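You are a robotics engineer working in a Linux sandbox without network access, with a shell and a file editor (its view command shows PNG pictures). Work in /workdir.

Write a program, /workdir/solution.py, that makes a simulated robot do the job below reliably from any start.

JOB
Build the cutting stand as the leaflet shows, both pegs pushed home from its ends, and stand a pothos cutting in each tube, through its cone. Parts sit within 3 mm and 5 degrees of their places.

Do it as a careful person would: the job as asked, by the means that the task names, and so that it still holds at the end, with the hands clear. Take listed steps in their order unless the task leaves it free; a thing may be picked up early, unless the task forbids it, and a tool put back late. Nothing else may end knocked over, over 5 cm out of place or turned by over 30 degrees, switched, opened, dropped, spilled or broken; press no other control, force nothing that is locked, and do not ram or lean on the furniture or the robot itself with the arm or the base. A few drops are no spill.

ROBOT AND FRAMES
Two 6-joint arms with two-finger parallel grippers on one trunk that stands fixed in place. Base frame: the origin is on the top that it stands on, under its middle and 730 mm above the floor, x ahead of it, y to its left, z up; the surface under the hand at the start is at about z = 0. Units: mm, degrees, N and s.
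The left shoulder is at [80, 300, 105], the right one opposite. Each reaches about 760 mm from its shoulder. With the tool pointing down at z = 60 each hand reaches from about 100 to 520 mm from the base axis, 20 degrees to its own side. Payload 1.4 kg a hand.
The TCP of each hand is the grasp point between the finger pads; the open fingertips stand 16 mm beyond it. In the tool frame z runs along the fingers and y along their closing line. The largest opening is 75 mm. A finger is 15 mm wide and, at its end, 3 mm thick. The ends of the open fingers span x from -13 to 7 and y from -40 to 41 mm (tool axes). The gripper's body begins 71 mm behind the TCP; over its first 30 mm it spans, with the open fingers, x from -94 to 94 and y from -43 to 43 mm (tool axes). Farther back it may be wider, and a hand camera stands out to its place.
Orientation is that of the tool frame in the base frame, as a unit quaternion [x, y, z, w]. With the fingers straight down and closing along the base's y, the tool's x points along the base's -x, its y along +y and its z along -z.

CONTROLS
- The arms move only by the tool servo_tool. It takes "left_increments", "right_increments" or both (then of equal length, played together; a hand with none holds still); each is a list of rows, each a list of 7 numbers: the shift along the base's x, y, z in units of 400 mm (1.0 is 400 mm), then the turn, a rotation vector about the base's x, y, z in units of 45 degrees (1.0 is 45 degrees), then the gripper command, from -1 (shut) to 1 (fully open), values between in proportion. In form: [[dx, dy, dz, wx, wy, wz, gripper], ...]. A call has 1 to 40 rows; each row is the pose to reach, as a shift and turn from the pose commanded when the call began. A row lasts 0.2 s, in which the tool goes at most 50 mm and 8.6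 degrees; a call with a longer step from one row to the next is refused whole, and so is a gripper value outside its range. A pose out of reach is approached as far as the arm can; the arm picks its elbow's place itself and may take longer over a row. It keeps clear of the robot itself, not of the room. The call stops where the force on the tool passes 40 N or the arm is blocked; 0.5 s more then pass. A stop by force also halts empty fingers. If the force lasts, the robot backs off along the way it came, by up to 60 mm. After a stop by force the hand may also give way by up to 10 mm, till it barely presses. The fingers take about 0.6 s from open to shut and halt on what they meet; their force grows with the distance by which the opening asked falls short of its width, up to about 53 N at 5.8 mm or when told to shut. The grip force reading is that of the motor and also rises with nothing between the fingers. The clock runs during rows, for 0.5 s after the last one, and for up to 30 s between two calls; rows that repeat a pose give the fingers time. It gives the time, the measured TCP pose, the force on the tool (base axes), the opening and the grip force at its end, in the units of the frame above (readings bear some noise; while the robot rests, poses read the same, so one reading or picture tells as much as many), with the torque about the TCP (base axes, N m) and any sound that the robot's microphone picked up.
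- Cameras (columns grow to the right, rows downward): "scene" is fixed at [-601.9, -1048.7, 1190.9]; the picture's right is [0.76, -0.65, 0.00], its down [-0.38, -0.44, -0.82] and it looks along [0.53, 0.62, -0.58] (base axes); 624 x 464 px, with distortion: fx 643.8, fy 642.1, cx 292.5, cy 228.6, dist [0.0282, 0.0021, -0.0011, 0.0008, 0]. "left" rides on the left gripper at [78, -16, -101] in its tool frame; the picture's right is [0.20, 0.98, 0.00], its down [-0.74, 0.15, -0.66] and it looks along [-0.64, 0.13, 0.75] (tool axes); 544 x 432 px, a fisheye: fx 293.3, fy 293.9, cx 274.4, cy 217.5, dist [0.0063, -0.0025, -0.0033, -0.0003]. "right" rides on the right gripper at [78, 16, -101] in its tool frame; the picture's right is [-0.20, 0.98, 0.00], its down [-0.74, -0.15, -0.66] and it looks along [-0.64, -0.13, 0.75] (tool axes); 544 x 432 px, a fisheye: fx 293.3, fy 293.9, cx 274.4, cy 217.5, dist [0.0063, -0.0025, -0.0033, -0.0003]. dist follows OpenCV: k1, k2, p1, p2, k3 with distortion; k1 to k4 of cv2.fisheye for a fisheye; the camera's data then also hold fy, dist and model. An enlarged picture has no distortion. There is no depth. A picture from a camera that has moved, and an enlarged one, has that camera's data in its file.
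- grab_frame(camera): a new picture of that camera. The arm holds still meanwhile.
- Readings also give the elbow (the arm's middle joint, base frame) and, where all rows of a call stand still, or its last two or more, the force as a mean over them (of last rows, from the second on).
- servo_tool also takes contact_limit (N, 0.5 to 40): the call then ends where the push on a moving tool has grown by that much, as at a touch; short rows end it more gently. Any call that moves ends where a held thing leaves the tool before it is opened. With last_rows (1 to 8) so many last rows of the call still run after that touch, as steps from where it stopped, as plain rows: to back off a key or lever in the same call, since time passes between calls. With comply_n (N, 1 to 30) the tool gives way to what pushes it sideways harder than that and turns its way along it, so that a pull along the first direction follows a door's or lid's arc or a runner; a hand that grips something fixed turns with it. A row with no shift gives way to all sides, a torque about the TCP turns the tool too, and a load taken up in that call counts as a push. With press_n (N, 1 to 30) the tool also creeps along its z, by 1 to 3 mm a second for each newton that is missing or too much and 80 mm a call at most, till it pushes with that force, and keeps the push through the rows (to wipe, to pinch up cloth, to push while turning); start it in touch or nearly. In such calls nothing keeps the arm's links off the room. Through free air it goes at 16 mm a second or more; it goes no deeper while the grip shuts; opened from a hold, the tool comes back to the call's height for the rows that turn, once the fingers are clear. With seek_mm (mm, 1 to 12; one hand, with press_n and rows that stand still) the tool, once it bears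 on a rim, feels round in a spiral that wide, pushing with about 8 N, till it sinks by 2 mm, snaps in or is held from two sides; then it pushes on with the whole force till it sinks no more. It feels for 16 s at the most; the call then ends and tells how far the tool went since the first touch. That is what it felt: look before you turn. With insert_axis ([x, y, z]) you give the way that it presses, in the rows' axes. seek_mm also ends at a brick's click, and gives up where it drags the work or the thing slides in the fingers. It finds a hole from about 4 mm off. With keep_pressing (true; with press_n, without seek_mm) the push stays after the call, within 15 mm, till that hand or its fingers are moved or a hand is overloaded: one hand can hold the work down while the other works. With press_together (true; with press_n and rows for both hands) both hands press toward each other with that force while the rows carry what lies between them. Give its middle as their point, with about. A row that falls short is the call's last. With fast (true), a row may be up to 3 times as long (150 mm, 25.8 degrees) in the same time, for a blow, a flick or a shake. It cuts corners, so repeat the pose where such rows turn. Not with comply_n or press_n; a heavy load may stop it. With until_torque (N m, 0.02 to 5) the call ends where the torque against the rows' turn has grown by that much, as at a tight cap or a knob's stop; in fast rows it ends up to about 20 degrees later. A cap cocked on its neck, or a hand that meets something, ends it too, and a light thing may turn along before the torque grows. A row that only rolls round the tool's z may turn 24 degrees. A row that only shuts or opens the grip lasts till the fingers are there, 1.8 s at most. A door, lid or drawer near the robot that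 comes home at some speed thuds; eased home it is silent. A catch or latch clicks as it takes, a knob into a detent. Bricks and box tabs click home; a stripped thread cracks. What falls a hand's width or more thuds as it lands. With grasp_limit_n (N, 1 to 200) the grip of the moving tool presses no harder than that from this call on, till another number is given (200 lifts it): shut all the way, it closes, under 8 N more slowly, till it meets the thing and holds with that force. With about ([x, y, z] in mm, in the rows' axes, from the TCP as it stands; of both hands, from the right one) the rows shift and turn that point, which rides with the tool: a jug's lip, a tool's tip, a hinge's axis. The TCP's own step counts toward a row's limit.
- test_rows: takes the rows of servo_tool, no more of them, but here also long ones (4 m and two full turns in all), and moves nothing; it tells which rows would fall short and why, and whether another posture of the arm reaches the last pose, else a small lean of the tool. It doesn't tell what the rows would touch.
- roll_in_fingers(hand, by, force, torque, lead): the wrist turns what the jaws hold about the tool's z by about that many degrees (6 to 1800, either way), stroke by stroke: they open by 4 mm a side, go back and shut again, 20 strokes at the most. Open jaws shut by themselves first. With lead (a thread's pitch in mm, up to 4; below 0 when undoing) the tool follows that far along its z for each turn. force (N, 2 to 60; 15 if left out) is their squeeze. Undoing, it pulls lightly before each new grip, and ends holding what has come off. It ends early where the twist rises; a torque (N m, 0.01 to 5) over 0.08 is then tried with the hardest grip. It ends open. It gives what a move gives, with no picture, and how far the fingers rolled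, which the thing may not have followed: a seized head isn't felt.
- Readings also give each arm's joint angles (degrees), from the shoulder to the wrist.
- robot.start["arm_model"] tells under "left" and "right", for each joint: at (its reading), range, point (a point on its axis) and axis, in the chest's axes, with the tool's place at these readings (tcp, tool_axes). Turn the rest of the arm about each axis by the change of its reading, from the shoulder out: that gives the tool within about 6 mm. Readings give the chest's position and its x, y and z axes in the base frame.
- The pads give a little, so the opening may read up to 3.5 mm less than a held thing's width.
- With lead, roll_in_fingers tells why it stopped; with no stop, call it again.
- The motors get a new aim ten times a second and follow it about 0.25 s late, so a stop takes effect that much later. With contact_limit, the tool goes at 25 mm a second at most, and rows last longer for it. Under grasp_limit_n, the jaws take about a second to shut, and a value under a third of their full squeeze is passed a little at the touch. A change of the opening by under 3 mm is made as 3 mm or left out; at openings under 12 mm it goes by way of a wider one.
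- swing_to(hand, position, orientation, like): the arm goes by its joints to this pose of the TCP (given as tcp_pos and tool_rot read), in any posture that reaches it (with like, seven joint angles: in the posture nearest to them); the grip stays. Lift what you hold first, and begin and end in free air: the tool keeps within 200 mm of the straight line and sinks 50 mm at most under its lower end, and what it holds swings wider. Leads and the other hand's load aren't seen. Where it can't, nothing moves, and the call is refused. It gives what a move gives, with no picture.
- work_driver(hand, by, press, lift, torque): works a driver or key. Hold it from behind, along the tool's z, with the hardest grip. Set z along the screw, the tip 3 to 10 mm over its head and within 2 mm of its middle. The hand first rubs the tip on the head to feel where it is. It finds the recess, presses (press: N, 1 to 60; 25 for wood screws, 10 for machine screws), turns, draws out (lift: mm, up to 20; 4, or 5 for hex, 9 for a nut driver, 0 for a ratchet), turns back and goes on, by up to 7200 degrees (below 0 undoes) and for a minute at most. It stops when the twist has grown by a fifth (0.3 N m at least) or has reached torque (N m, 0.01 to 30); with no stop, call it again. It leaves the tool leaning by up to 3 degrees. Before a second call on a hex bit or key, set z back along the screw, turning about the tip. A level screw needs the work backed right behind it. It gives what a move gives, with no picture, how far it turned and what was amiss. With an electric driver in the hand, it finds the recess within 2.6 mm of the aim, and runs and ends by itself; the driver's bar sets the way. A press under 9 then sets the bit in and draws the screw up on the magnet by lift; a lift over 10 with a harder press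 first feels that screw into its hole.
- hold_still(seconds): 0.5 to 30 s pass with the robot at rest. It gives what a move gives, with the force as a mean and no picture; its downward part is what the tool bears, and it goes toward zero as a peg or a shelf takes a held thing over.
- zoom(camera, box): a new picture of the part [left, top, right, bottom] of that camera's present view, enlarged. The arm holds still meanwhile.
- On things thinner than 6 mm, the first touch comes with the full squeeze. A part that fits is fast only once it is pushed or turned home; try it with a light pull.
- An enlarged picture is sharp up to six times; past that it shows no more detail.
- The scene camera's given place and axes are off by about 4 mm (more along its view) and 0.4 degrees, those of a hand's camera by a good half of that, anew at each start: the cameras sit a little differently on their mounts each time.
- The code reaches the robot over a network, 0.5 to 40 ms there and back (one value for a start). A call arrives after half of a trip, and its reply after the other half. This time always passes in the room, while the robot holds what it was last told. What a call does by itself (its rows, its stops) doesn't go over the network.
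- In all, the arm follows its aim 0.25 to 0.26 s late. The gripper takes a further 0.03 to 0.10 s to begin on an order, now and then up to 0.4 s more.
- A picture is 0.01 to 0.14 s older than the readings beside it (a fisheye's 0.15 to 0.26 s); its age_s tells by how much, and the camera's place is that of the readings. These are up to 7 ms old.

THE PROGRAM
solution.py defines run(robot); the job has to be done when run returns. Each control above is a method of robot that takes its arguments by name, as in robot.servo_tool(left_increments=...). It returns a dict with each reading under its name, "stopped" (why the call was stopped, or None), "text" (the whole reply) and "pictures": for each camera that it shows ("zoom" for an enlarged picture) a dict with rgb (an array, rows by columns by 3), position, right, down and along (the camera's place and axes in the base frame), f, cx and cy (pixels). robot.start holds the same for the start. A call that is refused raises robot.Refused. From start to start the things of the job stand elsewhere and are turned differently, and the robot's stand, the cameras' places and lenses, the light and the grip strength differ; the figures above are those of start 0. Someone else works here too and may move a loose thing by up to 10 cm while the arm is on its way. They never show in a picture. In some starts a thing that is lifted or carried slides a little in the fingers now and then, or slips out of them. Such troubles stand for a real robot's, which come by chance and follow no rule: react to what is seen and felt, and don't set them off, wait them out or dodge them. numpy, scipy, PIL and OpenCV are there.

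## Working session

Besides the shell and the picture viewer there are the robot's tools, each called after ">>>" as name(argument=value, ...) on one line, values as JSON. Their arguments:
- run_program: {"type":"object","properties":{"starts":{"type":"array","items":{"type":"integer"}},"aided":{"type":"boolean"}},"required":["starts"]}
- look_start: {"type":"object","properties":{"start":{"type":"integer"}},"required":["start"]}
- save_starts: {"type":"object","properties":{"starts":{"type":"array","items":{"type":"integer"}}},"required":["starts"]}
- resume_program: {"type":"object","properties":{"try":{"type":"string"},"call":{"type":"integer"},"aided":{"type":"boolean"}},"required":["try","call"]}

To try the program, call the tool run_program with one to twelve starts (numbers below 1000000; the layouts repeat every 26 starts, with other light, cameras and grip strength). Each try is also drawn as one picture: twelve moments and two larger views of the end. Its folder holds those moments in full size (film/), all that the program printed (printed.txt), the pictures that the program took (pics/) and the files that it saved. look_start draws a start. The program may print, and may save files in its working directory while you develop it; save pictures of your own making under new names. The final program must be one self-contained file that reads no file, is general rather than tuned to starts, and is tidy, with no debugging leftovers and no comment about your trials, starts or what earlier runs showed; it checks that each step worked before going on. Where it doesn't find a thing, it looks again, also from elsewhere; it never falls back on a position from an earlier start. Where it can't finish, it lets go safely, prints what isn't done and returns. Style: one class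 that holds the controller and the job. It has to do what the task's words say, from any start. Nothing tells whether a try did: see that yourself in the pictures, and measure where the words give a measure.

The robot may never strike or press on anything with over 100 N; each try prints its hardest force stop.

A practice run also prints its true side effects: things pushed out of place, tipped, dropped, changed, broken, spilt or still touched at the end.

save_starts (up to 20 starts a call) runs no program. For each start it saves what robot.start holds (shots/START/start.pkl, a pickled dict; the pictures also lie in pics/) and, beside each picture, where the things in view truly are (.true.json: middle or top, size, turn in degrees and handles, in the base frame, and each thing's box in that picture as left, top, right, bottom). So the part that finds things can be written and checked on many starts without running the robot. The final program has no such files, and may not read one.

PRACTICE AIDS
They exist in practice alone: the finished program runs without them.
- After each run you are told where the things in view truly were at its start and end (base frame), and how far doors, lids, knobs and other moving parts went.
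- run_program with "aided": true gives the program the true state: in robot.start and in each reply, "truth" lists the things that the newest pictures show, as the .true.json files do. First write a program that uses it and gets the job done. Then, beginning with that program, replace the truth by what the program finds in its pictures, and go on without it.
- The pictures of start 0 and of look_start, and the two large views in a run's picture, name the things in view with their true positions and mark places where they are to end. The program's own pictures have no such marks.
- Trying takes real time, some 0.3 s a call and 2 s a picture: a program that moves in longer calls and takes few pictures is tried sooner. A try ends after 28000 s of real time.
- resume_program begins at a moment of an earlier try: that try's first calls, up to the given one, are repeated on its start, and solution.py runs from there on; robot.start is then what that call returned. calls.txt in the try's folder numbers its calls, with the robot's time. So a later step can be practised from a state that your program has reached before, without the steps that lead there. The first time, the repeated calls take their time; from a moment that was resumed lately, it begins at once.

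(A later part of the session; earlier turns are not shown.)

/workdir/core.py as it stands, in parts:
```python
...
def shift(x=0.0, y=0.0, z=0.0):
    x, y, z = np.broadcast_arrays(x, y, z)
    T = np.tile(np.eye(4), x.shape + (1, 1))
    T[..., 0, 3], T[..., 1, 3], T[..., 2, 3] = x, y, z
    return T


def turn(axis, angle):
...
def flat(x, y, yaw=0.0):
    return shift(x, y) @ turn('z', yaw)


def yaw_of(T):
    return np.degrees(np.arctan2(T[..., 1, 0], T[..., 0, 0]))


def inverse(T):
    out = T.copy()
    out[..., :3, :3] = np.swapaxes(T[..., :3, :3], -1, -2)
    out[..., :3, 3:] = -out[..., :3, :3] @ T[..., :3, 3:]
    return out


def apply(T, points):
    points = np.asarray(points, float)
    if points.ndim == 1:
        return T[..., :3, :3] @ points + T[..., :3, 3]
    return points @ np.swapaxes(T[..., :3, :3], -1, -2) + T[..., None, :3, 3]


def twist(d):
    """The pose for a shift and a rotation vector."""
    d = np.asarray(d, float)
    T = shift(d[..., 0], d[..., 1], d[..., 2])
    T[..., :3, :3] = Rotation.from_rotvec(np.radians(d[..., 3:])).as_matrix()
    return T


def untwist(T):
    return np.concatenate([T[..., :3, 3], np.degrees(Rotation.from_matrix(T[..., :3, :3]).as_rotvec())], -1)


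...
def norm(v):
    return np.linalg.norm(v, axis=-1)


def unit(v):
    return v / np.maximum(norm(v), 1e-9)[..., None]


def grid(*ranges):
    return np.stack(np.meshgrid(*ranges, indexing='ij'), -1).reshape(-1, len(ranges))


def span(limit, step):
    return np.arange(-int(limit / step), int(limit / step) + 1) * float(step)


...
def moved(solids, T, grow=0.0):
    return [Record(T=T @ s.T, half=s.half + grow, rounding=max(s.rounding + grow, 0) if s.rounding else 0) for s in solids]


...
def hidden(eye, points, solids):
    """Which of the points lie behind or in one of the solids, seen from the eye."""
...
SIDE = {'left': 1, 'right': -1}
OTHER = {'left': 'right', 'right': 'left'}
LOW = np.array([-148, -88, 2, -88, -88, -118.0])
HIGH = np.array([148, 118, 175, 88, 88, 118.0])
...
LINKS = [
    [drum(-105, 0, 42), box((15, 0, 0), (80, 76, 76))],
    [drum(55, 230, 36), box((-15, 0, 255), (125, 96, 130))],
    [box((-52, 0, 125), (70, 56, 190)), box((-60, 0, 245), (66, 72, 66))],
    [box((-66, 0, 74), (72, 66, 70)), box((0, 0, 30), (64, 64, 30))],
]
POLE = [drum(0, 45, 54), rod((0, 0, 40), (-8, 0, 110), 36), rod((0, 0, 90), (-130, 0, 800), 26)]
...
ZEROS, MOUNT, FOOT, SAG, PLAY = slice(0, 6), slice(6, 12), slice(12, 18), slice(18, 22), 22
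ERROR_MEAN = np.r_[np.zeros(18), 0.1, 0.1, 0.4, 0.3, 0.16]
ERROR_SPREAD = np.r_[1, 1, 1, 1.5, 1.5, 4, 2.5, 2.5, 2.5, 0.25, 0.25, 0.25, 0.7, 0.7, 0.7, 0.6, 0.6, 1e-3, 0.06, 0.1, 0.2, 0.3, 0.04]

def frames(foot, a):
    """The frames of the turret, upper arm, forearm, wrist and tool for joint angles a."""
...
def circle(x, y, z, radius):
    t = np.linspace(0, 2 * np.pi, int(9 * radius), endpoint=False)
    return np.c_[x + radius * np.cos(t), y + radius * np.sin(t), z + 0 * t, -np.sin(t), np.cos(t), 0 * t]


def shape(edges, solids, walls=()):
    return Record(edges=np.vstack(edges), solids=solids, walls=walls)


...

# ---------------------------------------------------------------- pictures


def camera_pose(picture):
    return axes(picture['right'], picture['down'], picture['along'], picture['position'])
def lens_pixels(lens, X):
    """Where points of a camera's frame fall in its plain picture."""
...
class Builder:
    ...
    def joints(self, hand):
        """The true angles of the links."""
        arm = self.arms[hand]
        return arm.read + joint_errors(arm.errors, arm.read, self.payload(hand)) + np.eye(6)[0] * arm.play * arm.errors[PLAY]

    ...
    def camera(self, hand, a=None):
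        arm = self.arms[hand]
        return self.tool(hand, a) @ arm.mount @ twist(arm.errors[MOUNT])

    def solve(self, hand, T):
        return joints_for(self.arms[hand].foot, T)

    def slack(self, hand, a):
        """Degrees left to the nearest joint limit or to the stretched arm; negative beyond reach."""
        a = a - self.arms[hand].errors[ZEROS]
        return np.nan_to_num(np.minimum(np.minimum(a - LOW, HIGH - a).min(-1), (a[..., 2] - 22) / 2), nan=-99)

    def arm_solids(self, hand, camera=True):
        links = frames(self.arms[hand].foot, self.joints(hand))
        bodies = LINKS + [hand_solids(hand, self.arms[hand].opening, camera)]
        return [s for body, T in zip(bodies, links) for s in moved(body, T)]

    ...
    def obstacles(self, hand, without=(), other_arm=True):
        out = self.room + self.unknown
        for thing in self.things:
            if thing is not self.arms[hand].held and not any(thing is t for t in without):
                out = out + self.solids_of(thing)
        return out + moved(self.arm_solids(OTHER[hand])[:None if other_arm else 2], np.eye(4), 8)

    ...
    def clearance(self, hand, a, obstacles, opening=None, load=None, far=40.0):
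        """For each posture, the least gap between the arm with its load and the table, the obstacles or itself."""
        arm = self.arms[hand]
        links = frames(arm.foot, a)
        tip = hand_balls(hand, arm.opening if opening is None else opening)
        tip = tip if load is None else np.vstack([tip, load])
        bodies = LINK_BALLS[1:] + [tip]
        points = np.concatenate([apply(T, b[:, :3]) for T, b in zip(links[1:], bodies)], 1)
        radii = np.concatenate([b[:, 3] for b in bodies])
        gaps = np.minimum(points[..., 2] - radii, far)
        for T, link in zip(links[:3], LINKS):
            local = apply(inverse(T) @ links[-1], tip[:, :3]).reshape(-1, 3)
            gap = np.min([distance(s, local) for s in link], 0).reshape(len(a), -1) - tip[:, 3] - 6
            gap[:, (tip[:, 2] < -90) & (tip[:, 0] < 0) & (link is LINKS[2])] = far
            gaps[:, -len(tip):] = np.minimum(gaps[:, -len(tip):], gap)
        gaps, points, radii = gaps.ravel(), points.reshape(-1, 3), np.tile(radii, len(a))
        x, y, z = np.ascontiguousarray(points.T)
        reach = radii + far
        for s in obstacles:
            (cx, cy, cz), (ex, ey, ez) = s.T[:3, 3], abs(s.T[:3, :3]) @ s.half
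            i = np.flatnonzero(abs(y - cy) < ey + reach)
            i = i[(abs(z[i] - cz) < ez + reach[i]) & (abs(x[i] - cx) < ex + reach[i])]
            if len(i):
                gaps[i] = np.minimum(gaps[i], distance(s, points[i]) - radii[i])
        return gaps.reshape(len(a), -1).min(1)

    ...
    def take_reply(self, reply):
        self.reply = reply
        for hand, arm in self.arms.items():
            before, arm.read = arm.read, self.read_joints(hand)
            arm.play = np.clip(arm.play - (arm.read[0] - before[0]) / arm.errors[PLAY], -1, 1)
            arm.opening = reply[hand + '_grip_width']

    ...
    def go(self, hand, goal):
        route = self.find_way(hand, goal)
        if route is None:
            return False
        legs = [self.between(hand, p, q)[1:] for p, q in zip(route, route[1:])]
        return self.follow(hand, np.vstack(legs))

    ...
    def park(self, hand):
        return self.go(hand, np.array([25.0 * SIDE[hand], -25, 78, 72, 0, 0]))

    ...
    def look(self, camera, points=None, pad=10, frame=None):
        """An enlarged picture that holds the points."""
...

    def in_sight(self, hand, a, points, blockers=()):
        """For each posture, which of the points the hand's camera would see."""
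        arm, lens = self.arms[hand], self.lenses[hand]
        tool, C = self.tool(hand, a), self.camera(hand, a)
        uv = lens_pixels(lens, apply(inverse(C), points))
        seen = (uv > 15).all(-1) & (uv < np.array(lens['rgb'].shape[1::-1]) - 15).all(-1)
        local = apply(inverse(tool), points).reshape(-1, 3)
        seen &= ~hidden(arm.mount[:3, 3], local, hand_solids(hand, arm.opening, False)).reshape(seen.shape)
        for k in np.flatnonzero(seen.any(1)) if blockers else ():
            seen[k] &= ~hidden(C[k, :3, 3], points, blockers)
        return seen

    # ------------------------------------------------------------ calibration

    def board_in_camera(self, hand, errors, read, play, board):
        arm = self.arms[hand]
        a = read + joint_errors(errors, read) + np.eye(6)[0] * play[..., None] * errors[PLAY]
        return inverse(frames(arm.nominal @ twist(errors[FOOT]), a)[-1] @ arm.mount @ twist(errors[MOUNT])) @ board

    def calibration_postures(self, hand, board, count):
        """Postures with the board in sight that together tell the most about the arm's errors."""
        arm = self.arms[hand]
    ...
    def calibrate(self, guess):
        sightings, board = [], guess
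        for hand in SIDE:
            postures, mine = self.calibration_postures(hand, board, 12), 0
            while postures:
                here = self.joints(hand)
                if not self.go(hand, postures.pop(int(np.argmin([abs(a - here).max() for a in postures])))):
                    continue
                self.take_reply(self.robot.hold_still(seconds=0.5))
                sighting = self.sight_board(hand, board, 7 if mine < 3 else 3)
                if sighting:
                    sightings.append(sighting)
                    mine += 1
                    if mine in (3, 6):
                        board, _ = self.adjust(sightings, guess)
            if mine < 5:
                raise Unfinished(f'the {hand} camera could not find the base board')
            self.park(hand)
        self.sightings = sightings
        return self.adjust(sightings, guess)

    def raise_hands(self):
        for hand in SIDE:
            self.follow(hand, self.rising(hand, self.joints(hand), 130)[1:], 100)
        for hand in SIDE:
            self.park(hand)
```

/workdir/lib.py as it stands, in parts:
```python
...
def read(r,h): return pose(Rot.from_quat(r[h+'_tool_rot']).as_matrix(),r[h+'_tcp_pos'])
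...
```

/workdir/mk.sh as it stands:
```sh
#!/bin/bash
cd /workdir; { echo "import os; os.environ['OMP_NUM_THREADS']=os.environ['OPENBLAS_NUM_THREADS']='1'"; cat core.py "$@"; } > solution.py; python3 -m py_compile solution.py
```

```bash
cd /workdir; cat runs/008_start0/log.txt runs/008_start3/log.txt; ls -la runs/008_start0 | head -20; df -h . | tail -1
```

```text
80.02783751487732 3.397389449 [381.0050988  109.93235336] -89.53056658665476 [387.0, 103.0, 12.0] -91.0 [1.7 1.7 1.6 3.  2.4 2.  3.3 3.4 2.6 2.1 2.7 1.4 2.1 2.  2.6 4.7 3.5 4.2
 3.3 2.3 1.4 2.1 4.4 1.5]
left [1.13, 0.53, -0.17, 1.61, 0.0, 2.26, 0.19, 1.35, 0.22, 0.23, 0.08, 0.08, 0.14, -1.4, -1.12, -0.03, -0.98, 0.0, 0.06, 0.09, 0.6, 1.53, 0.13]
right [1.0, 0.02, 0.02, -1.34, -0.61, -2.9, 2.52, 2.33, 3.11, -0.17, -0.08, -0.15, -0.12, 1.37, 0.54, 0.01, -0.54, 0.0, 0.06, 0.07, 0.32, 0.92, 0.13]
138.18440341949463 4.093449437
81.5225830078125 3.53339823 [ 432.72258378 -253.86357239] -87.70023498686646 [425.0, -265.0, 12.0] -89.0 [ 3.   2.7  4.4  3.9  3.2  3.6  4.9  7.5  3.   2.5  5.9  4.3  4.2  3.6
  1.4  3.3  3.3  2.4  2.6  3.  91.4  4.7  2.8  2.5]
left [1.2, 0.25, -1.03, 1.55, -0.23, 2.08, 0.51, 3.06, -0.7, -0.04, 0.13, 0.11, 0.15, 1.27, -1.8, -0.03, -0.29, 0.0, 0.05, 0.12, 0.43, 1.23, 0.16]
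right [1.21, 0.31, 0.41, -3.22, -0.58, 3.11, 1.03, 0.45, 4.7, -0.02, 0.21, 0.18, -0.18, -1.31, 0.56, -0.21, -1.35, 0.0, 0.08, 0.03, 0.38, 1.43, 0.12]
137.40970492362976 4.230771376
total 28188
drwxr-xr-x  4 agent agent     4096 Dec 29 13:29 .
drwxr-xr-x 11 agent agent     4096 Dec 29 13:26 ..
-rw-r--r--  1 agent agent     3056 Jan  1  1970 calls.txt
-rw-r--r--  1 agent agent 27629343 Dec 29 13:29 data.pkl
drwxr-xr-x  2 agent agent     4096 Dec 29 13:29 film
-rw-r--r--  1 agent agent  1165699 Jan  1  1970 film.png
-rw-r--r--  1 agent agent      529 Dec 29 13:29 log.txt
drwxr-xr-x  2 agent agent     4096 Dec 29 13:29 pics
-rw-r--r--  1 agent agent        0 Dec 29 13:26 printed.txt
-rw-r--r--  1 agent agent    37761 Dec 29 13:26 solution.py
/dev/vda        252G  1.9G   80G   3% /
```

View /workdir/runs/008_start0/film.png

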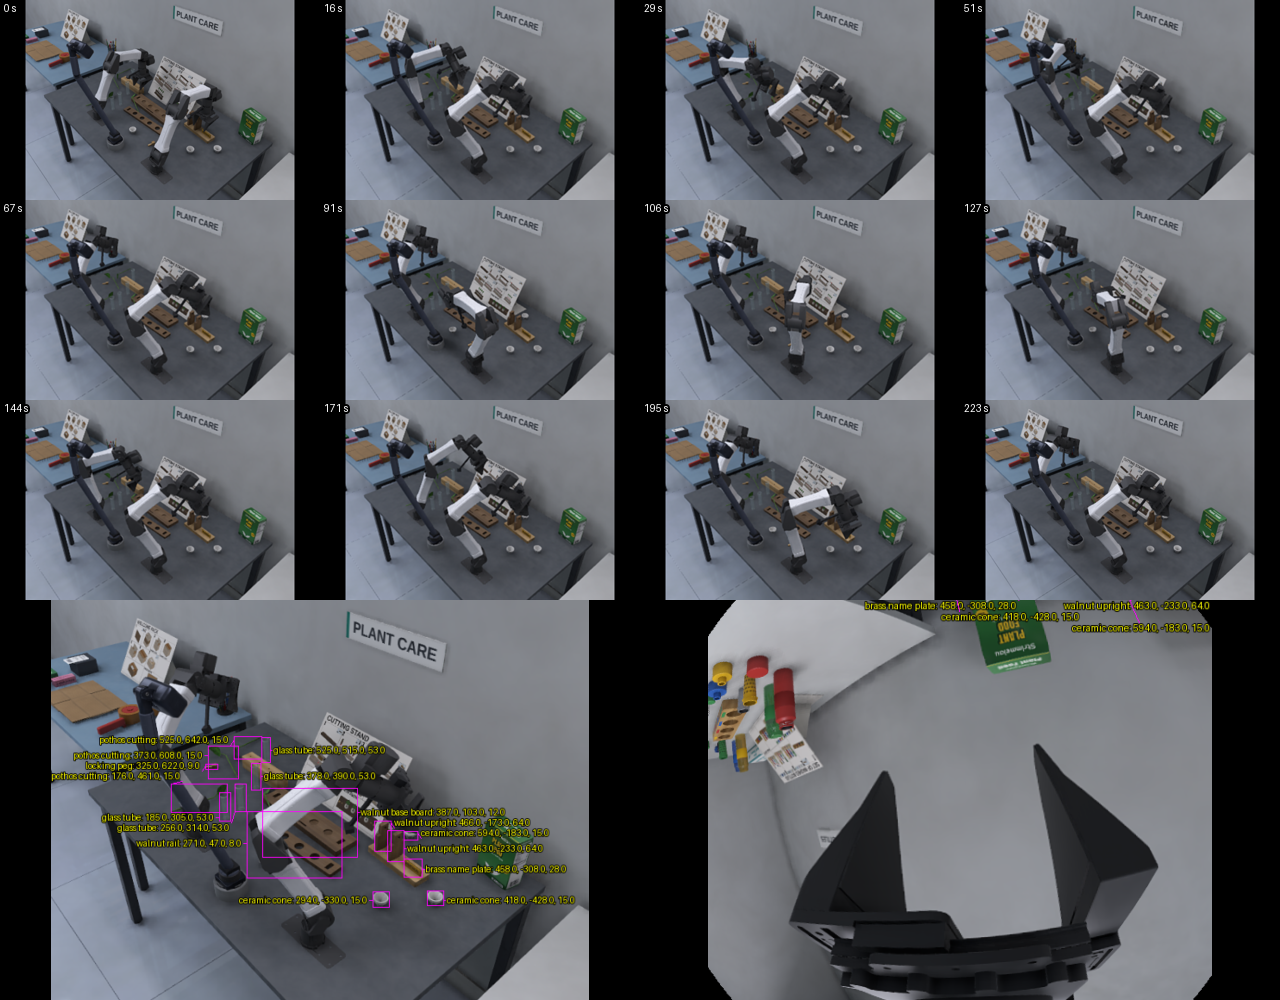

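```bash
cd /workdir; cat > tmp/c1.py <<'E'
import sys,pickle,time,json;sys.path.insert(0,'/workdir')
from core import *
import core
from scipy.optimize import least_squares
np.set_printoptions(precision=2,suppress=True,linewidth=190)
for n in (0,3):
    d=pickle.load(open(f'runs/008_start{n}/data.pkl','rb'))
    class R: start=pickle.load(open(f'shots/{n}/start.pkl','rb'))
    b=Builder(R)
    t=[t for t in d['truth'] if 'board' in t['name']][0];print(t)
    B=flat(*t['centre'][:2],t['yaw'])
    for h in SIDE:
        S=[s for s in d['sightings'] if s.hand==h]
        g={k:np.array([getattr(s,k) for s in S]) for k in('read','play','seen','weight')}
        sp=ERROR_SPREAD.copy();sp[12:15]=10;sp[18:22]=[.1,.2,.5,1.5]
        def res(x,raw=False):
            e=untwist(inverse(g['seen'])@b.board_in_camera(h,x,g['read'],g['play'],B))
            if raw: return e
            return np.r_[(g['weight']@e[...,None]).ravel(),(x-ERROR_MEAN)/sp]
        r=least_squares(res,ERROR_MEAN,loss='soft_l1',f_scale=3)
        print(h,r.cost,r.x,'\n  rms',np.median(abs(res(r.x,True)),0)*1.48)
E
OMP_NUM_THREADS=1 python3 tmp/c1.py
```

```text
{'name': 'walnut base board', 'centre': [387.0, 103.0, 12.0], 'size': [400.0, 96.0, 24.0], 'yaw': -91.0, 'tilt': 0, 'foot_top_z': [0.0, 24.0]}
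left 32.30377640202737 [-0.33  0.57 -0.52  1.78  0.01  2.27  0.22  1.41  0.05  0.25  0.09  0.08 11.47 -0.5  -2.68 -0.08 -1.15 -0.    0.06  0.13  0.61  1.67  0.12] 
  rms [0.24 0.34 0.17 0.21 0.07 0.02]
right 51.15252169449678 [-0.49 -0.02  0.27 -1.43 -0.61 -2.9   2.41  2.32  2.96 -0.18 -0.07 -0.14 -4.47  3.1   1.4  -0.   -0.48 -0.    0.07  0.04  0.31  0.98  0.14] 
  rms [0.33 0.32 0.36 0.17 0.1  0.1 ]
{'name': 'walnut base board', 'centre': [425.0, -265.0, 12.0], 'size': [400.0, 96.0, 24.0], 'yaw': -89.0, 'tilt': 0, 'foot_top_z': [0.0, 24.0]}
left 82.61068177415723 [-0.12  0.26 -1.32  1.7  -0.22  2.08  0.59  3.17 -0.43 -0.02  0.12  0.1   5.34 -1.28 -4.46 -0.04 -0.56 -0.    0.05  0.15  0.44  1.25  0.16] 
  rms [0.65 0.75 0.47 0.21 0.11 0.11]
right 479.22538067636464 [ 0.18  0.23  1.92 -3.74 -0.44  3.37  0.82 -0.12  4.48 -0.12  0.25  0.21 -8.6  -5.29  1.84 -0.27 -1.31  0.    0.08 -0.28  0.84  1.5   0.14] 
  rms [0.74 0.27 0.6  0.22 0.14 0.13]
```

```bash
cd /workdir; sed -i 's/^ERROR_MEAN = .*/ERROR_MEAN = np.r_[np.zeros(18), 0.065, 0.1, 0.45, 1.25, 0.14]/; s/0.06, 0.1, 0.2, 0.3, 0.04\]/0.03, 0.08, 0.15, 0.4, 0.03]/' core.py; cat > tmp/show.py <<'E'
import sys,pickle,cv2,numpy as np
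sys.path.insert(0,'/workdir')
d=pickle.load(open(sys.argv[1],'rb'))
ims=[cv2.resize(v['rgb'],(320,320)) for t,v in d['views'] if t!='scene']
while len(ims)%6: ims.append(ims[0]*0)
cv2.imwrite('/workdir/tmp/o.png',np.vstack([np.hstack(ims[i:i+6]) for i in range(0,len(ims),6)])[...,::-1])
E
python3 tmp/show.py runs/008_start0/data.pkl
```

```text
(no output)
```

View /workdir/tmp/o.png

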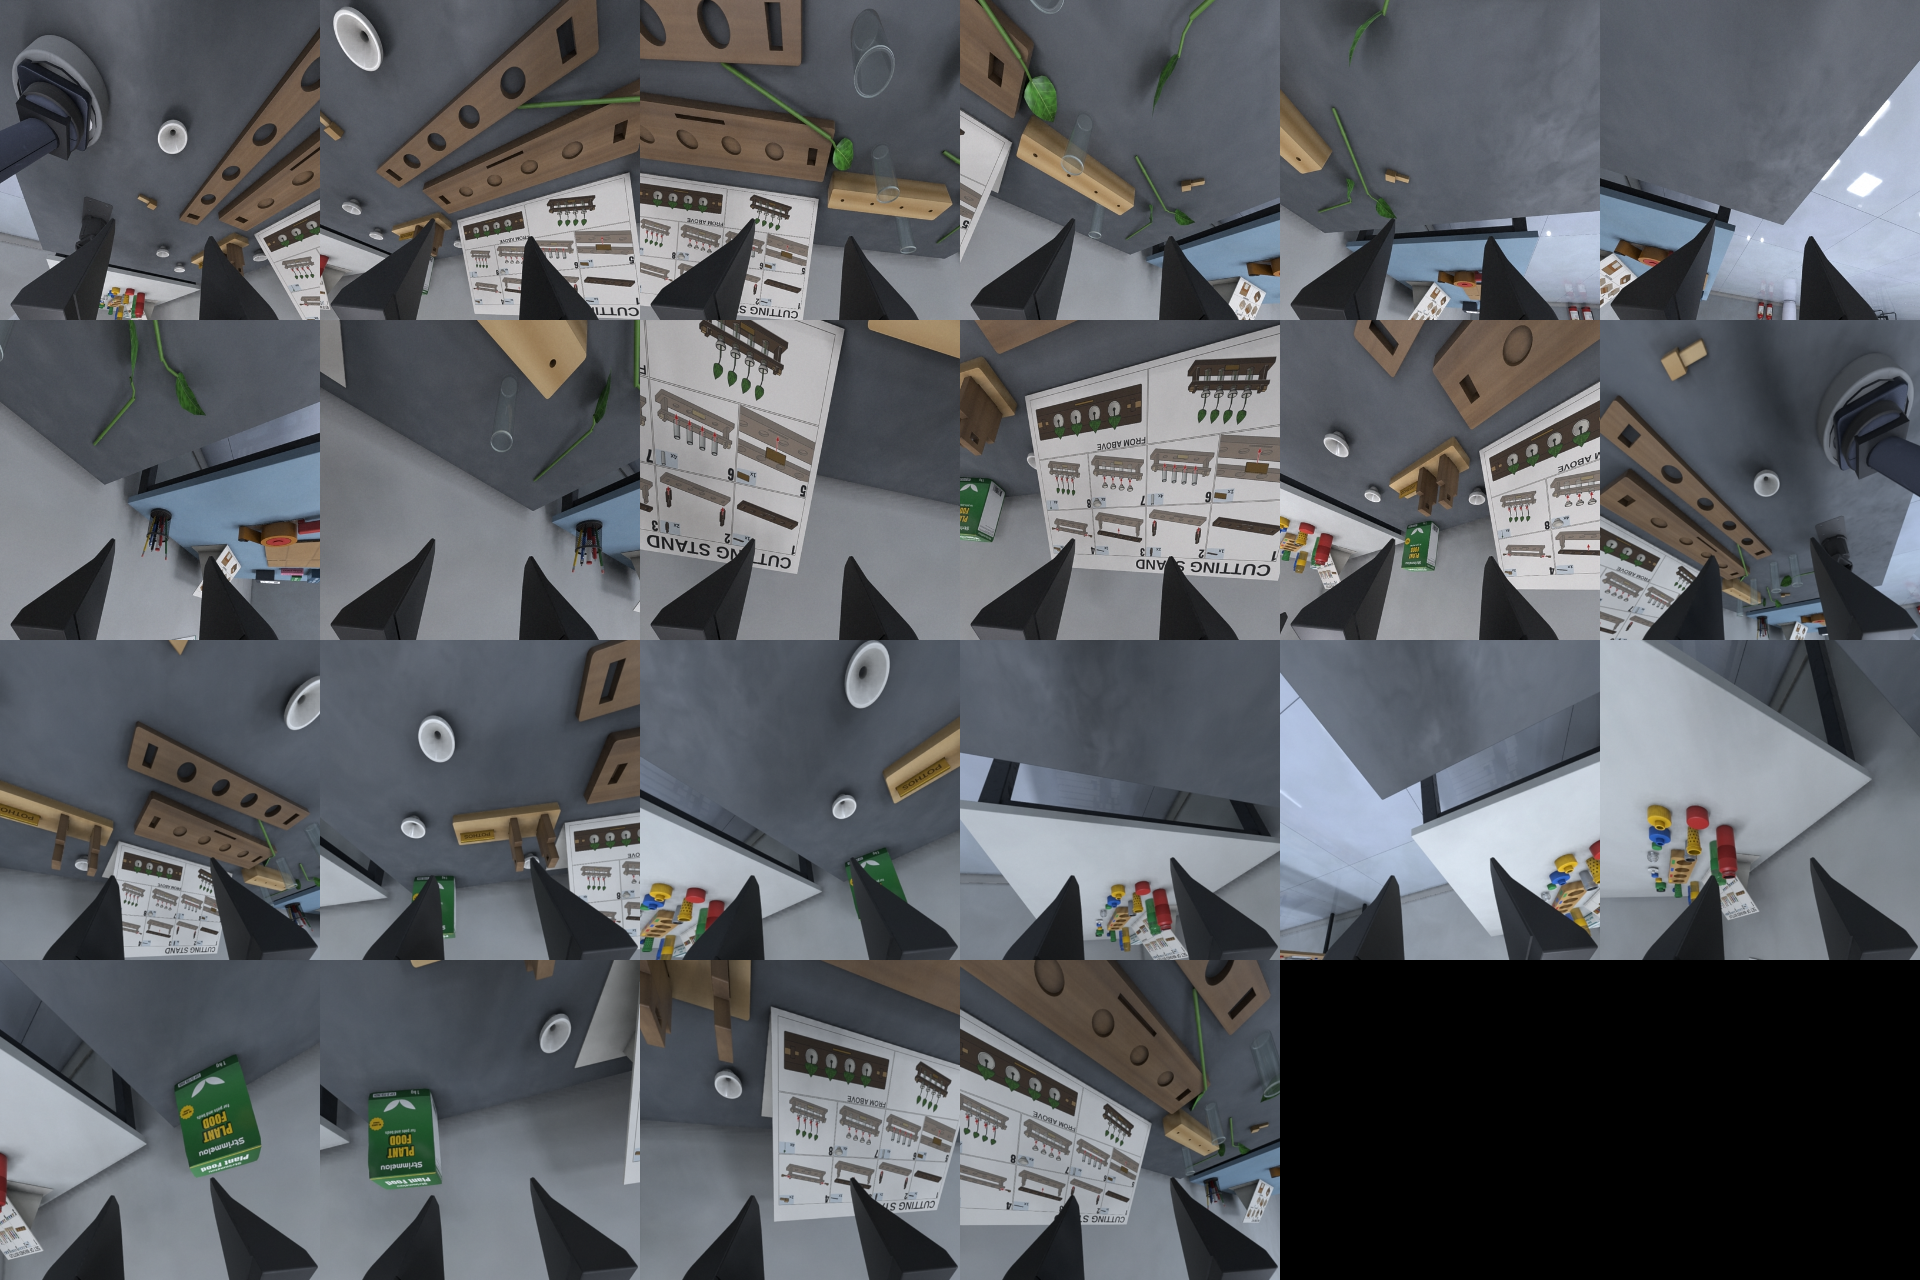

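```bash
cd /workdir; python3 - <<'E'
import json,glob,numpy as np,collections
P=collections.defaultdict(list)
for n in range(26):
    t=json.load(open(f'shots/{n}/pics/000_scene.true.json'))
    t=t if isinstance(t,list) else t.get('things',t)
    for x in t: P[x['name']].append(x['centre'])
import cv2
im=np.full((900,1800,3),255,np.uint8)
col={'glass tube':(255,0,0),'ceramic cone':(0,0,255),'pothos cutting':(0,160,0),'locking peg':(0,200,255),'walnut upright':(0,0,0),'brass name plate':(200,0,200),'walnut rail':(120,120,120),'walnut base board':(40,80,130)}
for k,v in P.items():
    v=np.array(v);print(k,v.min(0),v.max(0))
    for p in v: cv2.circle(im,(int(900-p[1]),int(800-p[0])),6,col.get(k,(0,0,0)),-1)
for y in(-300,300): cv2.circle(im,(900-y,740),42,(0,0,0),1);cv2.circle(im,(900-y,740),700,(0,0,0),1)
cv2.circle(im,(900,800),50,(0,0,0),1)
cv2.imwrite('tmp/o.png',cv2.resize(im,None,fx=.6,fy=.6,interpolation=cv2.INTER_AREA))
E
```

```text
walnut base board [ 353. -265.   12.] [454. 250.  12.]
walnut rail [ 161. -411.    8.] [310. 319.   8.]
walnut upright [ 445. -632.   64.] [627. -11.  64.]
locking peg [ 148. -638.    9.] [695. 622.   9.]
brass name plate [ 449. -707.   28.] [ 625. -145.   28.]
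glass tube [ 118. -125.   53.] [702. 773.  53.]
ceramic cone [  68. -758.   15.] [708.  84.  15.]
pothos cutting [108. -65.   2.] [692. 688.  50.]
```

View /workdir/tmp/o.png

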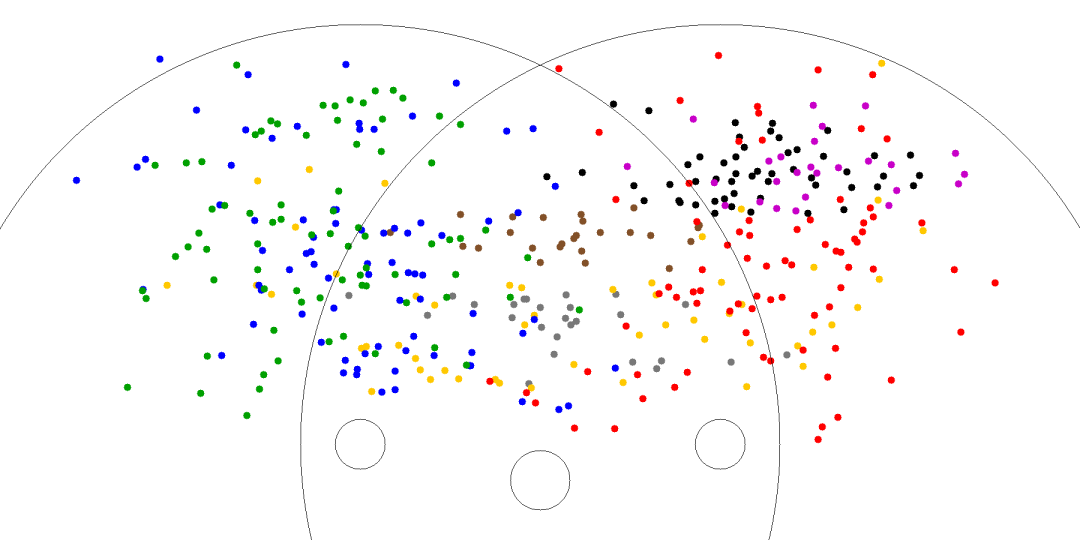

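```bash
cd /workdir; python3 - <<'E'
s=open('core.py').read()
s=s.replace('''    # ------------------------------------------------------------ calibration
''','''    def survey_postures(self, hand, spots, count):
        """Postures from which the hand's camera sees the spots best, each of them several times."""
        a = self.rng.uniform((-110, -45, 40, 20, -80, -110), (110, 50, 150, 83, 80, 110), (2500, 6))
        a = a[(self.tool(hand, a)[:, 2, 3] > 150) & (self.camera(hand, a)[:, 2, 2] < -0.5)][:500]
        a = a[self.clearance(hand, a, self.obstacles(hand)) > 30]
        sight = spots - self.camera(hand, a)[:, None, :3, 3]
        body = moved(LINKS[0], self.arms[hand].foot @ shift(z=105)) + POLE
        worth = self.in_sight(hand, a, spots, body, WIDE) * np.clip(-1.4 * unit(sight)[..., 2] - 0.2, 0, 1) * np.clip(450 / norm(sight), 0, 1)
        chosen, seen = [], np.zeros(len(spots))
        for _ in range(min(count, len(a))):
            chosen.append((worth @ 0.25 ** seen).argmax())
            seen += worth[chosen[-1]]
            worth[chosen[-1]] = 0
        return list(a[chosen])

    def tour(self, hand, postures):
        """Goes to each of the postures in turn, the nearest first, and rests there."""
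        while postures:
            here = self.joints(hand)
            if self.go(hand, postures.pop(int(np.argmin([abs(a - here).max() for a in postures])))):
                self.take_reply(self.robot.hold_still(seconds=0.5))
                yield

    def viewpoints(self, hand, points, count, blockers=(), steep=50, near=170):
        """Postures for close looks at the points from different sides."""
        arm, middle, n = self.arms[hand], points.mean(0), 4000
        uniform = self.rng.uniform
        eye = shift(*middle) @ turn('z', uniform(0, 360, n)) @ turn('y', uniform(0, 90, n)) @ shift(z=uniform(near, near + 220, n))
        C = eye @ turn('x', 180) @ turn('z', uniform(0, 360, n)) @ turn('x', uniform(-30, -8, n)) @ turn('y', uniform(-15, 15, n))
        a = self.solve(hand, C @ inverse(arm.mount @ twist(arm.errors[MOUNT])))
        sight = C[:, :3, 3] - middle
        cost = norm(sight) / 100 + abs(np.degrees(np.arcsin(unit(sight)[:, 2])) - steep) / 15 + abs(a - self.joints(hand)).max(1) / 100
        i = np.flatnonzero(self.slack(hand, a) > 4)
        i = i[np.argsort(cost[i])[:250]]
        i = i[self.clearance(hand, a[i], self.obstacles(hand)) > 22] if len(i) else i
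        if not len(i):
            return []
        share = self.in_sight(hand, a[i], points, list(blockers) + POLE + self.arm_solids(OTHER[hand])).mean(1)
        cost, chosen = cost[i] + 6 * (1 - share), []
        for _ in range(min(count, len(i))):
            chosen.append(i[cost.argmin()])
            cost = cost + 4 * np.exp(-(norm(unit(sight[i]) - unit(sight[chosen[-1]])) / 0.5) ** 2)
        return list(a[chosen])

    # ------------------------------------------------------------ calibration
''')
s=s.replace('''    def in_sight(self, hand, a, points, blockers=()):
        """For each posture, which of the points the hand's camera would see."""
        arm, lens = self.arms[hand], self.lenses[hand]
        tool, C = self.tool(hand, a), self.camera(hand, a)
        uv = lens_pixels(lens, apply(inverse(C), points))
        seen = (uv > 15).all(-1) & (uv < np.array(lens['rgb'].shape[1::-1]) - 15).all(-1)
''','''    def in_sight(self, hand, a, points, blockers=(), frame=(15, 15, 529, 417)):
        """For each posture, which of the points the hand's camera would see."""
        arm = self.arms[hand]
        tool, C = self.tool(hand, a), self.camera(hand, a)
        uv = lens_pixels(self.lenses[hand], apply(inverse(C), points))
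        seen = (uv > frame[:2]).all(-1) & (uv < frame[2:]).all(-1)
''')
s=s.replace('''            postures, mine = self.calibration_postures(hand, board, 12), 0
            while postures:
                here = self.joints(hand)
                if not self.go(hand, postures.pop(int(np.argmin([abs(a - here).max() for a in postures])))):
                    continue
                self.take_reply(self.robot.hold_still(seconds=0.5))
''','''            mine = 0
            for _ in self.tour(hand, self.calibration_postures(hand, board, 12)):
''')
s=s.replace('''# ---------------------------------------------------------------- pictures
''','''# ---------------------------------------------------------------- pictures

WIDE = (110, 10, 440, 290)
''')
open('core.py','w').write(s)
E
cat > dev_collect.py <<'E'

import pickle, time, json, os
def run(robot):
    b=Builder(robot);t0=time.time();log=open('log.txt','w')
    th={t['name']:t for t in robot.start['truth']};t=th['walnut base board'];B=flat(*t['centre'][:2],t['yaw'])
    views=[]
    def keep(tag,v): views.append((tag,{k:x for k,x in v.__dict__.items() if k!='image'}))
    b.raise_hands()
    keep('scene',b.look('scene',frame=[0,0,624,464]))
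    for y in(-550,-180,180,550):
        for x in(220,560): keep('scene',b.look('scene',grid((x-190,x+190),(y-210,y+210),(0,100)),0))
    board,miss=b.calibrate(B)
    print(time.time()-t0,time.process_time(),board[:2,3],yaw_of(board),t['centre'],t['yaw'],miss.round(1),file=log)
    for h in SIDE:
        print(h,b.arms[h].errors.round(2).tolist(),file=log)
        spots=grid(np.arange(20,740,40),np.arange(-60,830,40)*SIDE[h],(0,100))
        for _ in b.tour(h,b.survey_postures(h,spots,16)): keep(h,b.look(h,frame=WIDE))
        b.park(h)
    if 'start0' in os.getcwd() or 'start9' in os.getcwd():
        fix=board@inverse(B);seen={}
        todo=[(t['name'],apply(fix,t['centre']),np.array(t['size'])) for t in robot.start['truth']]
        todo+=[('mortise',apply(board,(172,0,20)),np.array([40,40,20])),('slot',apply(board,(0,-20,20)),np.array([90,70,20]))]
        u=[t for t in todo if 'upright' in t[0]][1];todo.append(('rack',u[1]*(1,1,0.3),np.array([120,260,30])))
        for name,c,size in todo:
            seen[name]=seen.get(name,0)+1
            if 'board' in name or 'rail' in name or seen[name]>2: continue
            h='left' if c[1]>0 else 'right'
            size=np.array([230,230,30]) if 'poth' in name else size if name=='rack' else np.array([max(size[:2])]*2+[size[2]])
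            pts=c+grid((-.5,.5),(-.5,.5),(-.5,.5))*size
            for _ in b.tour(h,b.viewpoints(h,pts,6,steep=40)): keep(f'{name} {seen[name]}',b.look(h,pts))
            b.park(h)
    print(time.time()-t0,time.process_time(),file=log)
    for _,v in views: v['rgb']=cv2.imencode('.png',v['rgb'])[1]
    pickle.dump(dict(views=views,board=board,arms=b.arms,sightings=b.sightings,truth=robot.start['truth']),open('data.pkl','wb'))
E
./mk.sh dev_collect.py; cat > tmp/t.py <<'E'
import sys,pickle,time;sys.path.insert(0,'/workdir')
from core import *
np.set_printoptions(precision=1,suppress=True,linewidth=150)
class R: start=pickle.load(open('shots/3/start.pkl','rb'))
b=Builder(R);t=time.time()
for h in SIDE: b.arms[h].read=np.array([25.0 * SIDE[h], -25, 78, 72, 0, 0])
h='left';spots=grid(np.arange(20,740,40),np.arange(-60,830,40)*SIDE[h],(0,100))
P=np.array(b.survey_postures(h,spots,16));print(np.c_[P,b.camera(h,P)[:,:3,3]],time.time()-t)
print(b.in_sight(h,P,spots,(),WIDE).sum(0).reshape(18,-1,2)[::-1,::-1,0])
for c in((150,264,50),(400,0,20),(700,630,50)):
    pts=np.array(c)+grid((-15,15),(-15,15),(-50,50));P=np.array(b.viewpoints(h,pts,4));print(np.c_[P,b.camera(h,P)[:,:3,3]-c,b.in_sight(h,P,pts).mean(1)],time.time()-t)
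E
OMP_NUM_THREADS=1 python3 tmp/t.py
```

```text
[[  20.7  -28.    98.1   81.8   20.4  -65.7  219.3  216.5  377.7]
 [   8.5    5.2   96.3   81.6   51.3  -74.1  353.1  214.   359.3]
 [  81.1  -15.    95.9   57.4   35.6  -77.6  230.4  489.3  409.5]
 [ -15.9  -26.3   88.6   82.5  -32.    79.5  192.8  402.4  431.2]
 [  97.5  -10.9   90.1   77.6   15.   -73.4  164.9  539.3  364.3]
 [  49.5   10.1   95.8   34.2   27.6 -100.   420.8  514.3  320.2]
 [ -17.8    7.9   61.3   71.7   15.5  -78.7  326.6   70.9  423.7]
 [ -31.8   -3.4  107.7   78.6   41.5  -89.7  218.3   42.   323.5]
 [  42.     5.6   86.    75.5  -19.9   89.5  187.8  600.5  324.9]
 [ -62.4  -26.4  123.8   78.3  -41.2   64.   208.6  277.2  308.7]
 [ -15.4    2.    71.4   78.9  -48.3   61.4  285.2  358.1  424.2]
 [  59.2   -5.6  106.2   70.7   20.3 -103.2  328.9  493.7  294.2]
 [  75.9   19.2   65.2   72.1  -10.9   78.1   22.5  673.7  314.3]
 [ -37.7    6.4   74.5   81.7  -11.7   70.   341.1  235.6  337. ]
 [  33.3   -9.3   87.4   46.   -12.3  -99.5  417.3  412.6  413.7]
 [  29.1  -17.5   80.9   50.8   17.9  -94.3  330.3  294.8  502.9]] 0.1243588924407959
[[4 5 4 4 4 4 4 4 3 4 4 5 5 6 5 6 6 5 4 3 3 3 2]
 [5 6 5 4 5 5 4 4 4 4 4 4 5 5 5 6 6 5 4 4 4 2 3]
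 [4 6 7 4 4 5 6 6 4 4 5 3 3 4 4 5 5 5 4 5 5 4 4]
 [3 4 6 5 5 5 6 5 5 5 5 2 3 3 3 4 5 6 5 5 5 4 4]
 [4 5 4 5 5 5 7 5 5 5 3 3 3 3 3 4 4 4 5 5 4 4 4]
 [3 4 4 3 5 5 8 6 6 4 3 3 4 3 3 4 5 4 4 5 4 4 3]
 [4 4 4 3 4 7 6 7 5 3 3 3 4 3 4 6 6 5 5 4 3 3 3]
 [5 5 5 3 4 7 5 8 6 4 3 4 4 4 3 5 5 4 3 3 3 3 3]
 [4 3 3 3 5 5 5 7 4 4 3 4 4 3 2 4 4 3 3 2 3 3 3]
 [4 3 2 3 4 4 4 4 4 3 3 4 4 3 3 4 4 4 3 3 1 2 2]
 [3 3 2 2 4 4 2 3 2 2 3 3 4 3 3 4 4 4 3 3 1 2 2]
 [3 3 2 2 3 3 3 1 1 1 2 3 3 2 2 2 2 2 3 3 2 2 2]
 [4 4 3 2 3 4 4 3 2 2 1 2 3 2 1 0 1 1 2 2 3 2 2]
 [3 3 3 3 3 3 4 3 3 1 1 1 1 0 1 0 0 2 2 2 2 2 2]
 [3 3 2 2 3 2 3 2 2 2 0 0 0 0 0 0 1 2 2 2 2 2 2]
 [3 2 2 2 2 2 2 1 1 0 0 0 0 1 0 0 0 0 1 1 1 1 1]
 [2 2 2 2 2 1 1 1 1 0 0 0 0 0 0 0 0 0 0 1 1 1 1]
 [2 2 2 2 2 1 1 1 1 0 0 0 0 0 0 0 0 1 1 1 1 1 1]]Traceback (most recent call last):
  File "/workdir/tmp/t.py", line 11, in <module>
    pts=np.array(c)+grid((-15,15),(-15,15),(-50,50));P=np.array(b.viewpoints(h,pts,4));print(np.c_[P,b.camera(h,P)[:,:3,3]-c,b.in_sight(h,P,pts).mean(1)],time.time()-t)
                                                                                                     ~~~~~~~~^^^^^
  File "/workdir/core.py", line 480, in camera
    return self.tool(hand, a) @ arm.mount @ twist(arm.errors[MOUNT])
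           ~~~~~~~~~^^^^^^^^^
  File "/workdir/core.py", line 476, in tool
    return frames(self.arms[hand].foot, self.joints(hand) if a is None else a)[-1]
           ~~~~~~^^^^^^^^^^^^^^^^^^^^^^^^^^^^^^^^^^^^^^^^^^^^^^^^^^^^^^^^^^^^^
  File "/workdir/core.py", line 175, in frames
    turret = foot @ shift(z=105) @ turn('z', a[..., 0])
                                             ~^^^^^^^^
IndexError: index 0 is out of bounds for axis 0 with size 0
```

```bash
cd /workdir; python3 - <<'E'
s=open('core.py').read()
a=s.index('    def survey_postures');b=s.index('    def tour')
s=s[:a]+'''    def survey_postures(self, count):
        """For each hand, postures from which the cameras see the whole table, each spot several times."""
        spots = grid(np.arange(60, 730, 45), span(820, 45), (0, 100))
        options, worth = [], []
        for hand, arm in self.arms.items():
            a = self.rng.uniform((-110, -45, 40, 20, -80, -140), (110, 50, 150, 130, 80, 140), (4000, 6)).clip(LOW + 5, HIGH - 5)
            a = a[(self.tool(hand, a)[:, 2, 3] > 150) & (self.camera(hand, a)[:, 2, 2] < -0.5)][:700]
            a = a[self.clearance(hand, a, self.obstacles(hand)) > 30]
            sight = spots - self.camera(hand, a)[:, None, :3, 3]
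            options += [(hand, posture) for posture in a]
            worth.append(self.in_sight(hand, a, spots, POLE, WIDE) * np.clip(-1.4 * unit(sight)[..., 2] - 0.2, 0, 1) * np.clip(450 / norm(sight), 0, 1))
        worth, chosen, seen = np.vstack(worth), [], np.zeros(len(spots))
        for _ in range(count):
            chosen.append((worth @ 0.15 ** seen).argmax())
            seen += worth[chosen[-1]]
            worth[chosen[-1]] = 0
        return {hand: [options[i][1] for i in chosen if options[i][0] == hand] for hand in SIDE}

'''+s[b:]
s=s.replace("""        for k in np.flatnonzero(seen.any(1)) if blockers else ():
            seen[k] &= ~hidden(C[k, :3, 3], points, blockers)
""","""        links = frames(arm.foot, a)
        for k in np.flatnonzero(seen.any(1)) if blockers else ():
            body = moved(LINKS[0], links[0][k]) + moved(LINKS[1][:1], links[1][k])
            seen[k, seen[k]] = ~hidden(C[k, :3, 3], points[seen[k]], body + blockers)
""")
s=s.replace("points.mean(0), 4000","points.mean(0), 12000").replace("uniform(near, near + 220, n)","uniform(near, near + 260, n)").replace("turn('x', uniform(-30, -8, n)) @ turn('y', uniform(-15, 15, n))","turn('x', uniform(-32, -5, n)) @ turn('y', uniform(-28, 28, n))")
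open('core.py','w').write(s)
s=open('dev_collect.py').read()
s=s.replace("""    for h in SIDE:
        print(h,b.arms""","""    SP=b.survey_postures(32)
    for h in SIDE:
        print(h,b.arms""").replace("b.survey_postures(h,spots,16)","SP[h]")
open('dev_collect.py','w').write(s)
E
cat > tmp/t.py <<'E'
import sys,pickle,time;sys.path.insert(0,'/workdir')
from core import *
np.set_printoptions(precision=1,suppress=True,linewidth=150)
class R: start=pickle.load(open('shots/3/start.pkl','rb'))
b=Builder(R);t=time.time()
for h in SIDE: b.arms[h].read=np.array([25.0 * SIDE[h], -25, 78, 72, 0, 0])
spots=grid(np.arange(60,740,45),span(820,45),(0,100))
P=b.survey_postures(32);print([len(p) for p in P.values()],time.time()-t)
print(sum(b.in_sight(h,np.array(P[h]),spots,POLE,WIDE).sum(0) for h in SIDE).reshape(16,-1,2)[::-1,::-1,0])
h='left'
for c in((150,264,50),(400,0,20),(700,630,50)):
    pts=np.array(c)+grid((-15,15),(-15,15),(-50,50));P=np.array(b.viewpoints(h,pts,4));print(np.c_[P,b.camera(h,P)[:,:3,3]-c,b.in_sight(h,P,pts).mean(1)],time.time()-t)
E
OMP_NUM_THREADS=1 python3 tmp/t.py
```

```text
[16, 16] 1.0358221530914307
[[ 7  7  6  7  8  8  8  8  7  7  7  6  7  5  5  5  5  5  3  4  4  5  6  7  6  6  6  6  6  6  7  6  6  7  7  8  8]
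 [ 7  7  8  9  9  8  8  8  7  7  7  7  7  6  6  5  5  5  4  5  5  5  5  6  7  6  6  6  7  7  6  7  7  7  8  9  8]
 [ 8  8  8  9 10  9  7  7  7  7  7  7  7  7  6  5  5  5  4  4  5  6  6  5  7  7  6  7  7  7  7  7  7  7  8  8  9]
 [ 8  7  8  8 10 10  8  6  7  7  7  7  6  6  8  6  6  4  4  4  5  5  5  5  7  7  6  7  8  8  8  7  7  9 10  9  9]
 [ 8  8  8  8 10  9  8  7  8  7  7  7  6  6  7  7  6  6  5  5  5  5  4  6  7  7  7  7  7  7  7  8 10 10 10  9  8]
 [ 8  8  7  8  9  9  9  8  8  9  9  7  6  6  7  7  6  6  5  5  5  5  4  5  6  7  7  8  6  7  7  9 10 10 10  8  7]
 [ 6  7  8  8  8  9 10  8  8 10  9  8  5  6  6  7  7  5  5  5  4  3  4  4  4  8  8  9  7  9  9  9 10 10  9  7  7]
 [ 6  8  8  8  8 11 11  7  8  9  8  6  5  6  6  6  6  3  3  4  5  5  6  6  5  6  7  6  8  9  9  9  9 10 10 10  7]
 [ 8  9  9  9  9 10 11  8  7  7  9  5  5  5  6  6  7  4  3  3  6  6  7  7  5  5  6  5  8  9  9  9  9  9  9  9  8]
 [ 8  8  8  8  8  9  8  9  6  8  8  6  4  5  6  8  6  5  4  3  3  4  7  7  6  5  5  5  7  7  7  9  8  8  9  8  8]
 [ 7  7  7  7  6  8  9 10  7  7  8  6  6  5  5  5  6  5  3  3  3  4  4  6  7  6  5  5  6  7  8  7  8  7  8  8  8]
 [ 7  7  7  7  6  8  8  9  8  7  6  7  5  3  4  4  4  4  3  4  5  5  5  5  5  6  6  6  7  6  7  8  8  8  7  7  8]
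 [ 7  7  7  7  8  8  8  8  9  7  6  6  5  5  5  5  5  6  6  5  6  6  6  7  6  6  5  6  6  8  7  7  9  9  9  8  8]
 [ 7  7  8  9  9  9  7  8  7  7  6  6  6  6  5  6  6  6  6  4  6  6  6  7  7  7  6  7  8  7  8  8  8  9  9  8  7]
 [ 7  7  9  9 10  8  7  7  6  8  6  6  6  6  5  4  4  4  4  4  4  6  7  5  5  6  7  8  8  7  7  6  5  7  7  8  7]
 [ 6  8  8  8  9  8  7  6  6  5  5  5  5  5  5  4  4  2  3  3  4  4  3  3  5  5  5  7  7  6  7  6  5  6  6  6  6]]
[[-11.  -28.8 114.7  80.1   9.7 -20.7 -46.  -43.  212.    1. ]
 [-42.2 -26.1 118.4  83.7 -13.   38.8   1.9  57.2 211.2   1. ]
 [ 29.6 -31.6 120.6  79.9  23.3 -71.   81.  -25.4 254.6   1. ]
 [-11.  -28.8 114.7  80.1   9.7 -20.7 -46.  -43.  212.    1. ]] 1.1507704257965088
[[ -49.7  -11.5  123.7   14.9   -6.    72.5  -63.8  157.8  187.6    1. ]
 [ -48.2   13.2   77.6   68.1  -10.   -55.7 -192.1  -12.2  230.7    1. ]
 [ -49.7  -11.5  123.7   14.9   -6.    72.5  -63.8  157.8  187.6    1. ]
 [ -48.2   13.2   77.6   68.1  -10.   -55.7 -192.1  -12.2  230.7    1. ]] 1.2033562660217285
[[  46.2   26.7   68.1   23.8   24.8  -85.  -218.7  -92.8  295.5    1. ]
 [  55.7   34.8   61.9   38.2   51.3 -101.7 -273.6  -14.4  314.4    1. ]
 [  46.2   26.7   68.1   23.8   24.8  -85.  -218.7  -92.8  295.5    1. ]
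 [  53.8   13.5   98.3    8.2   32.6  -93.3 -293.2  -89.9  264.4    1. ]] 1.253284215927124
```

```bash
cd /workdir; python3 - <<'E'
s=open('core.py').read()
s=s.replace("""            cost = cost + 4 * np.exp(-(norm(unit(sight[i]) - unit(sight[chosen[-1]])) / 0.5) ** 2)
""","""            cost = cost + 1.5 / (0.05 + norm(unit(sight[i]) - unit(sight[chosen[-1]]))) ** 1.5
""")
open('core.py','w').write(s)
E
./mk.sh dev_collect.py
```

```text
(no output)
```

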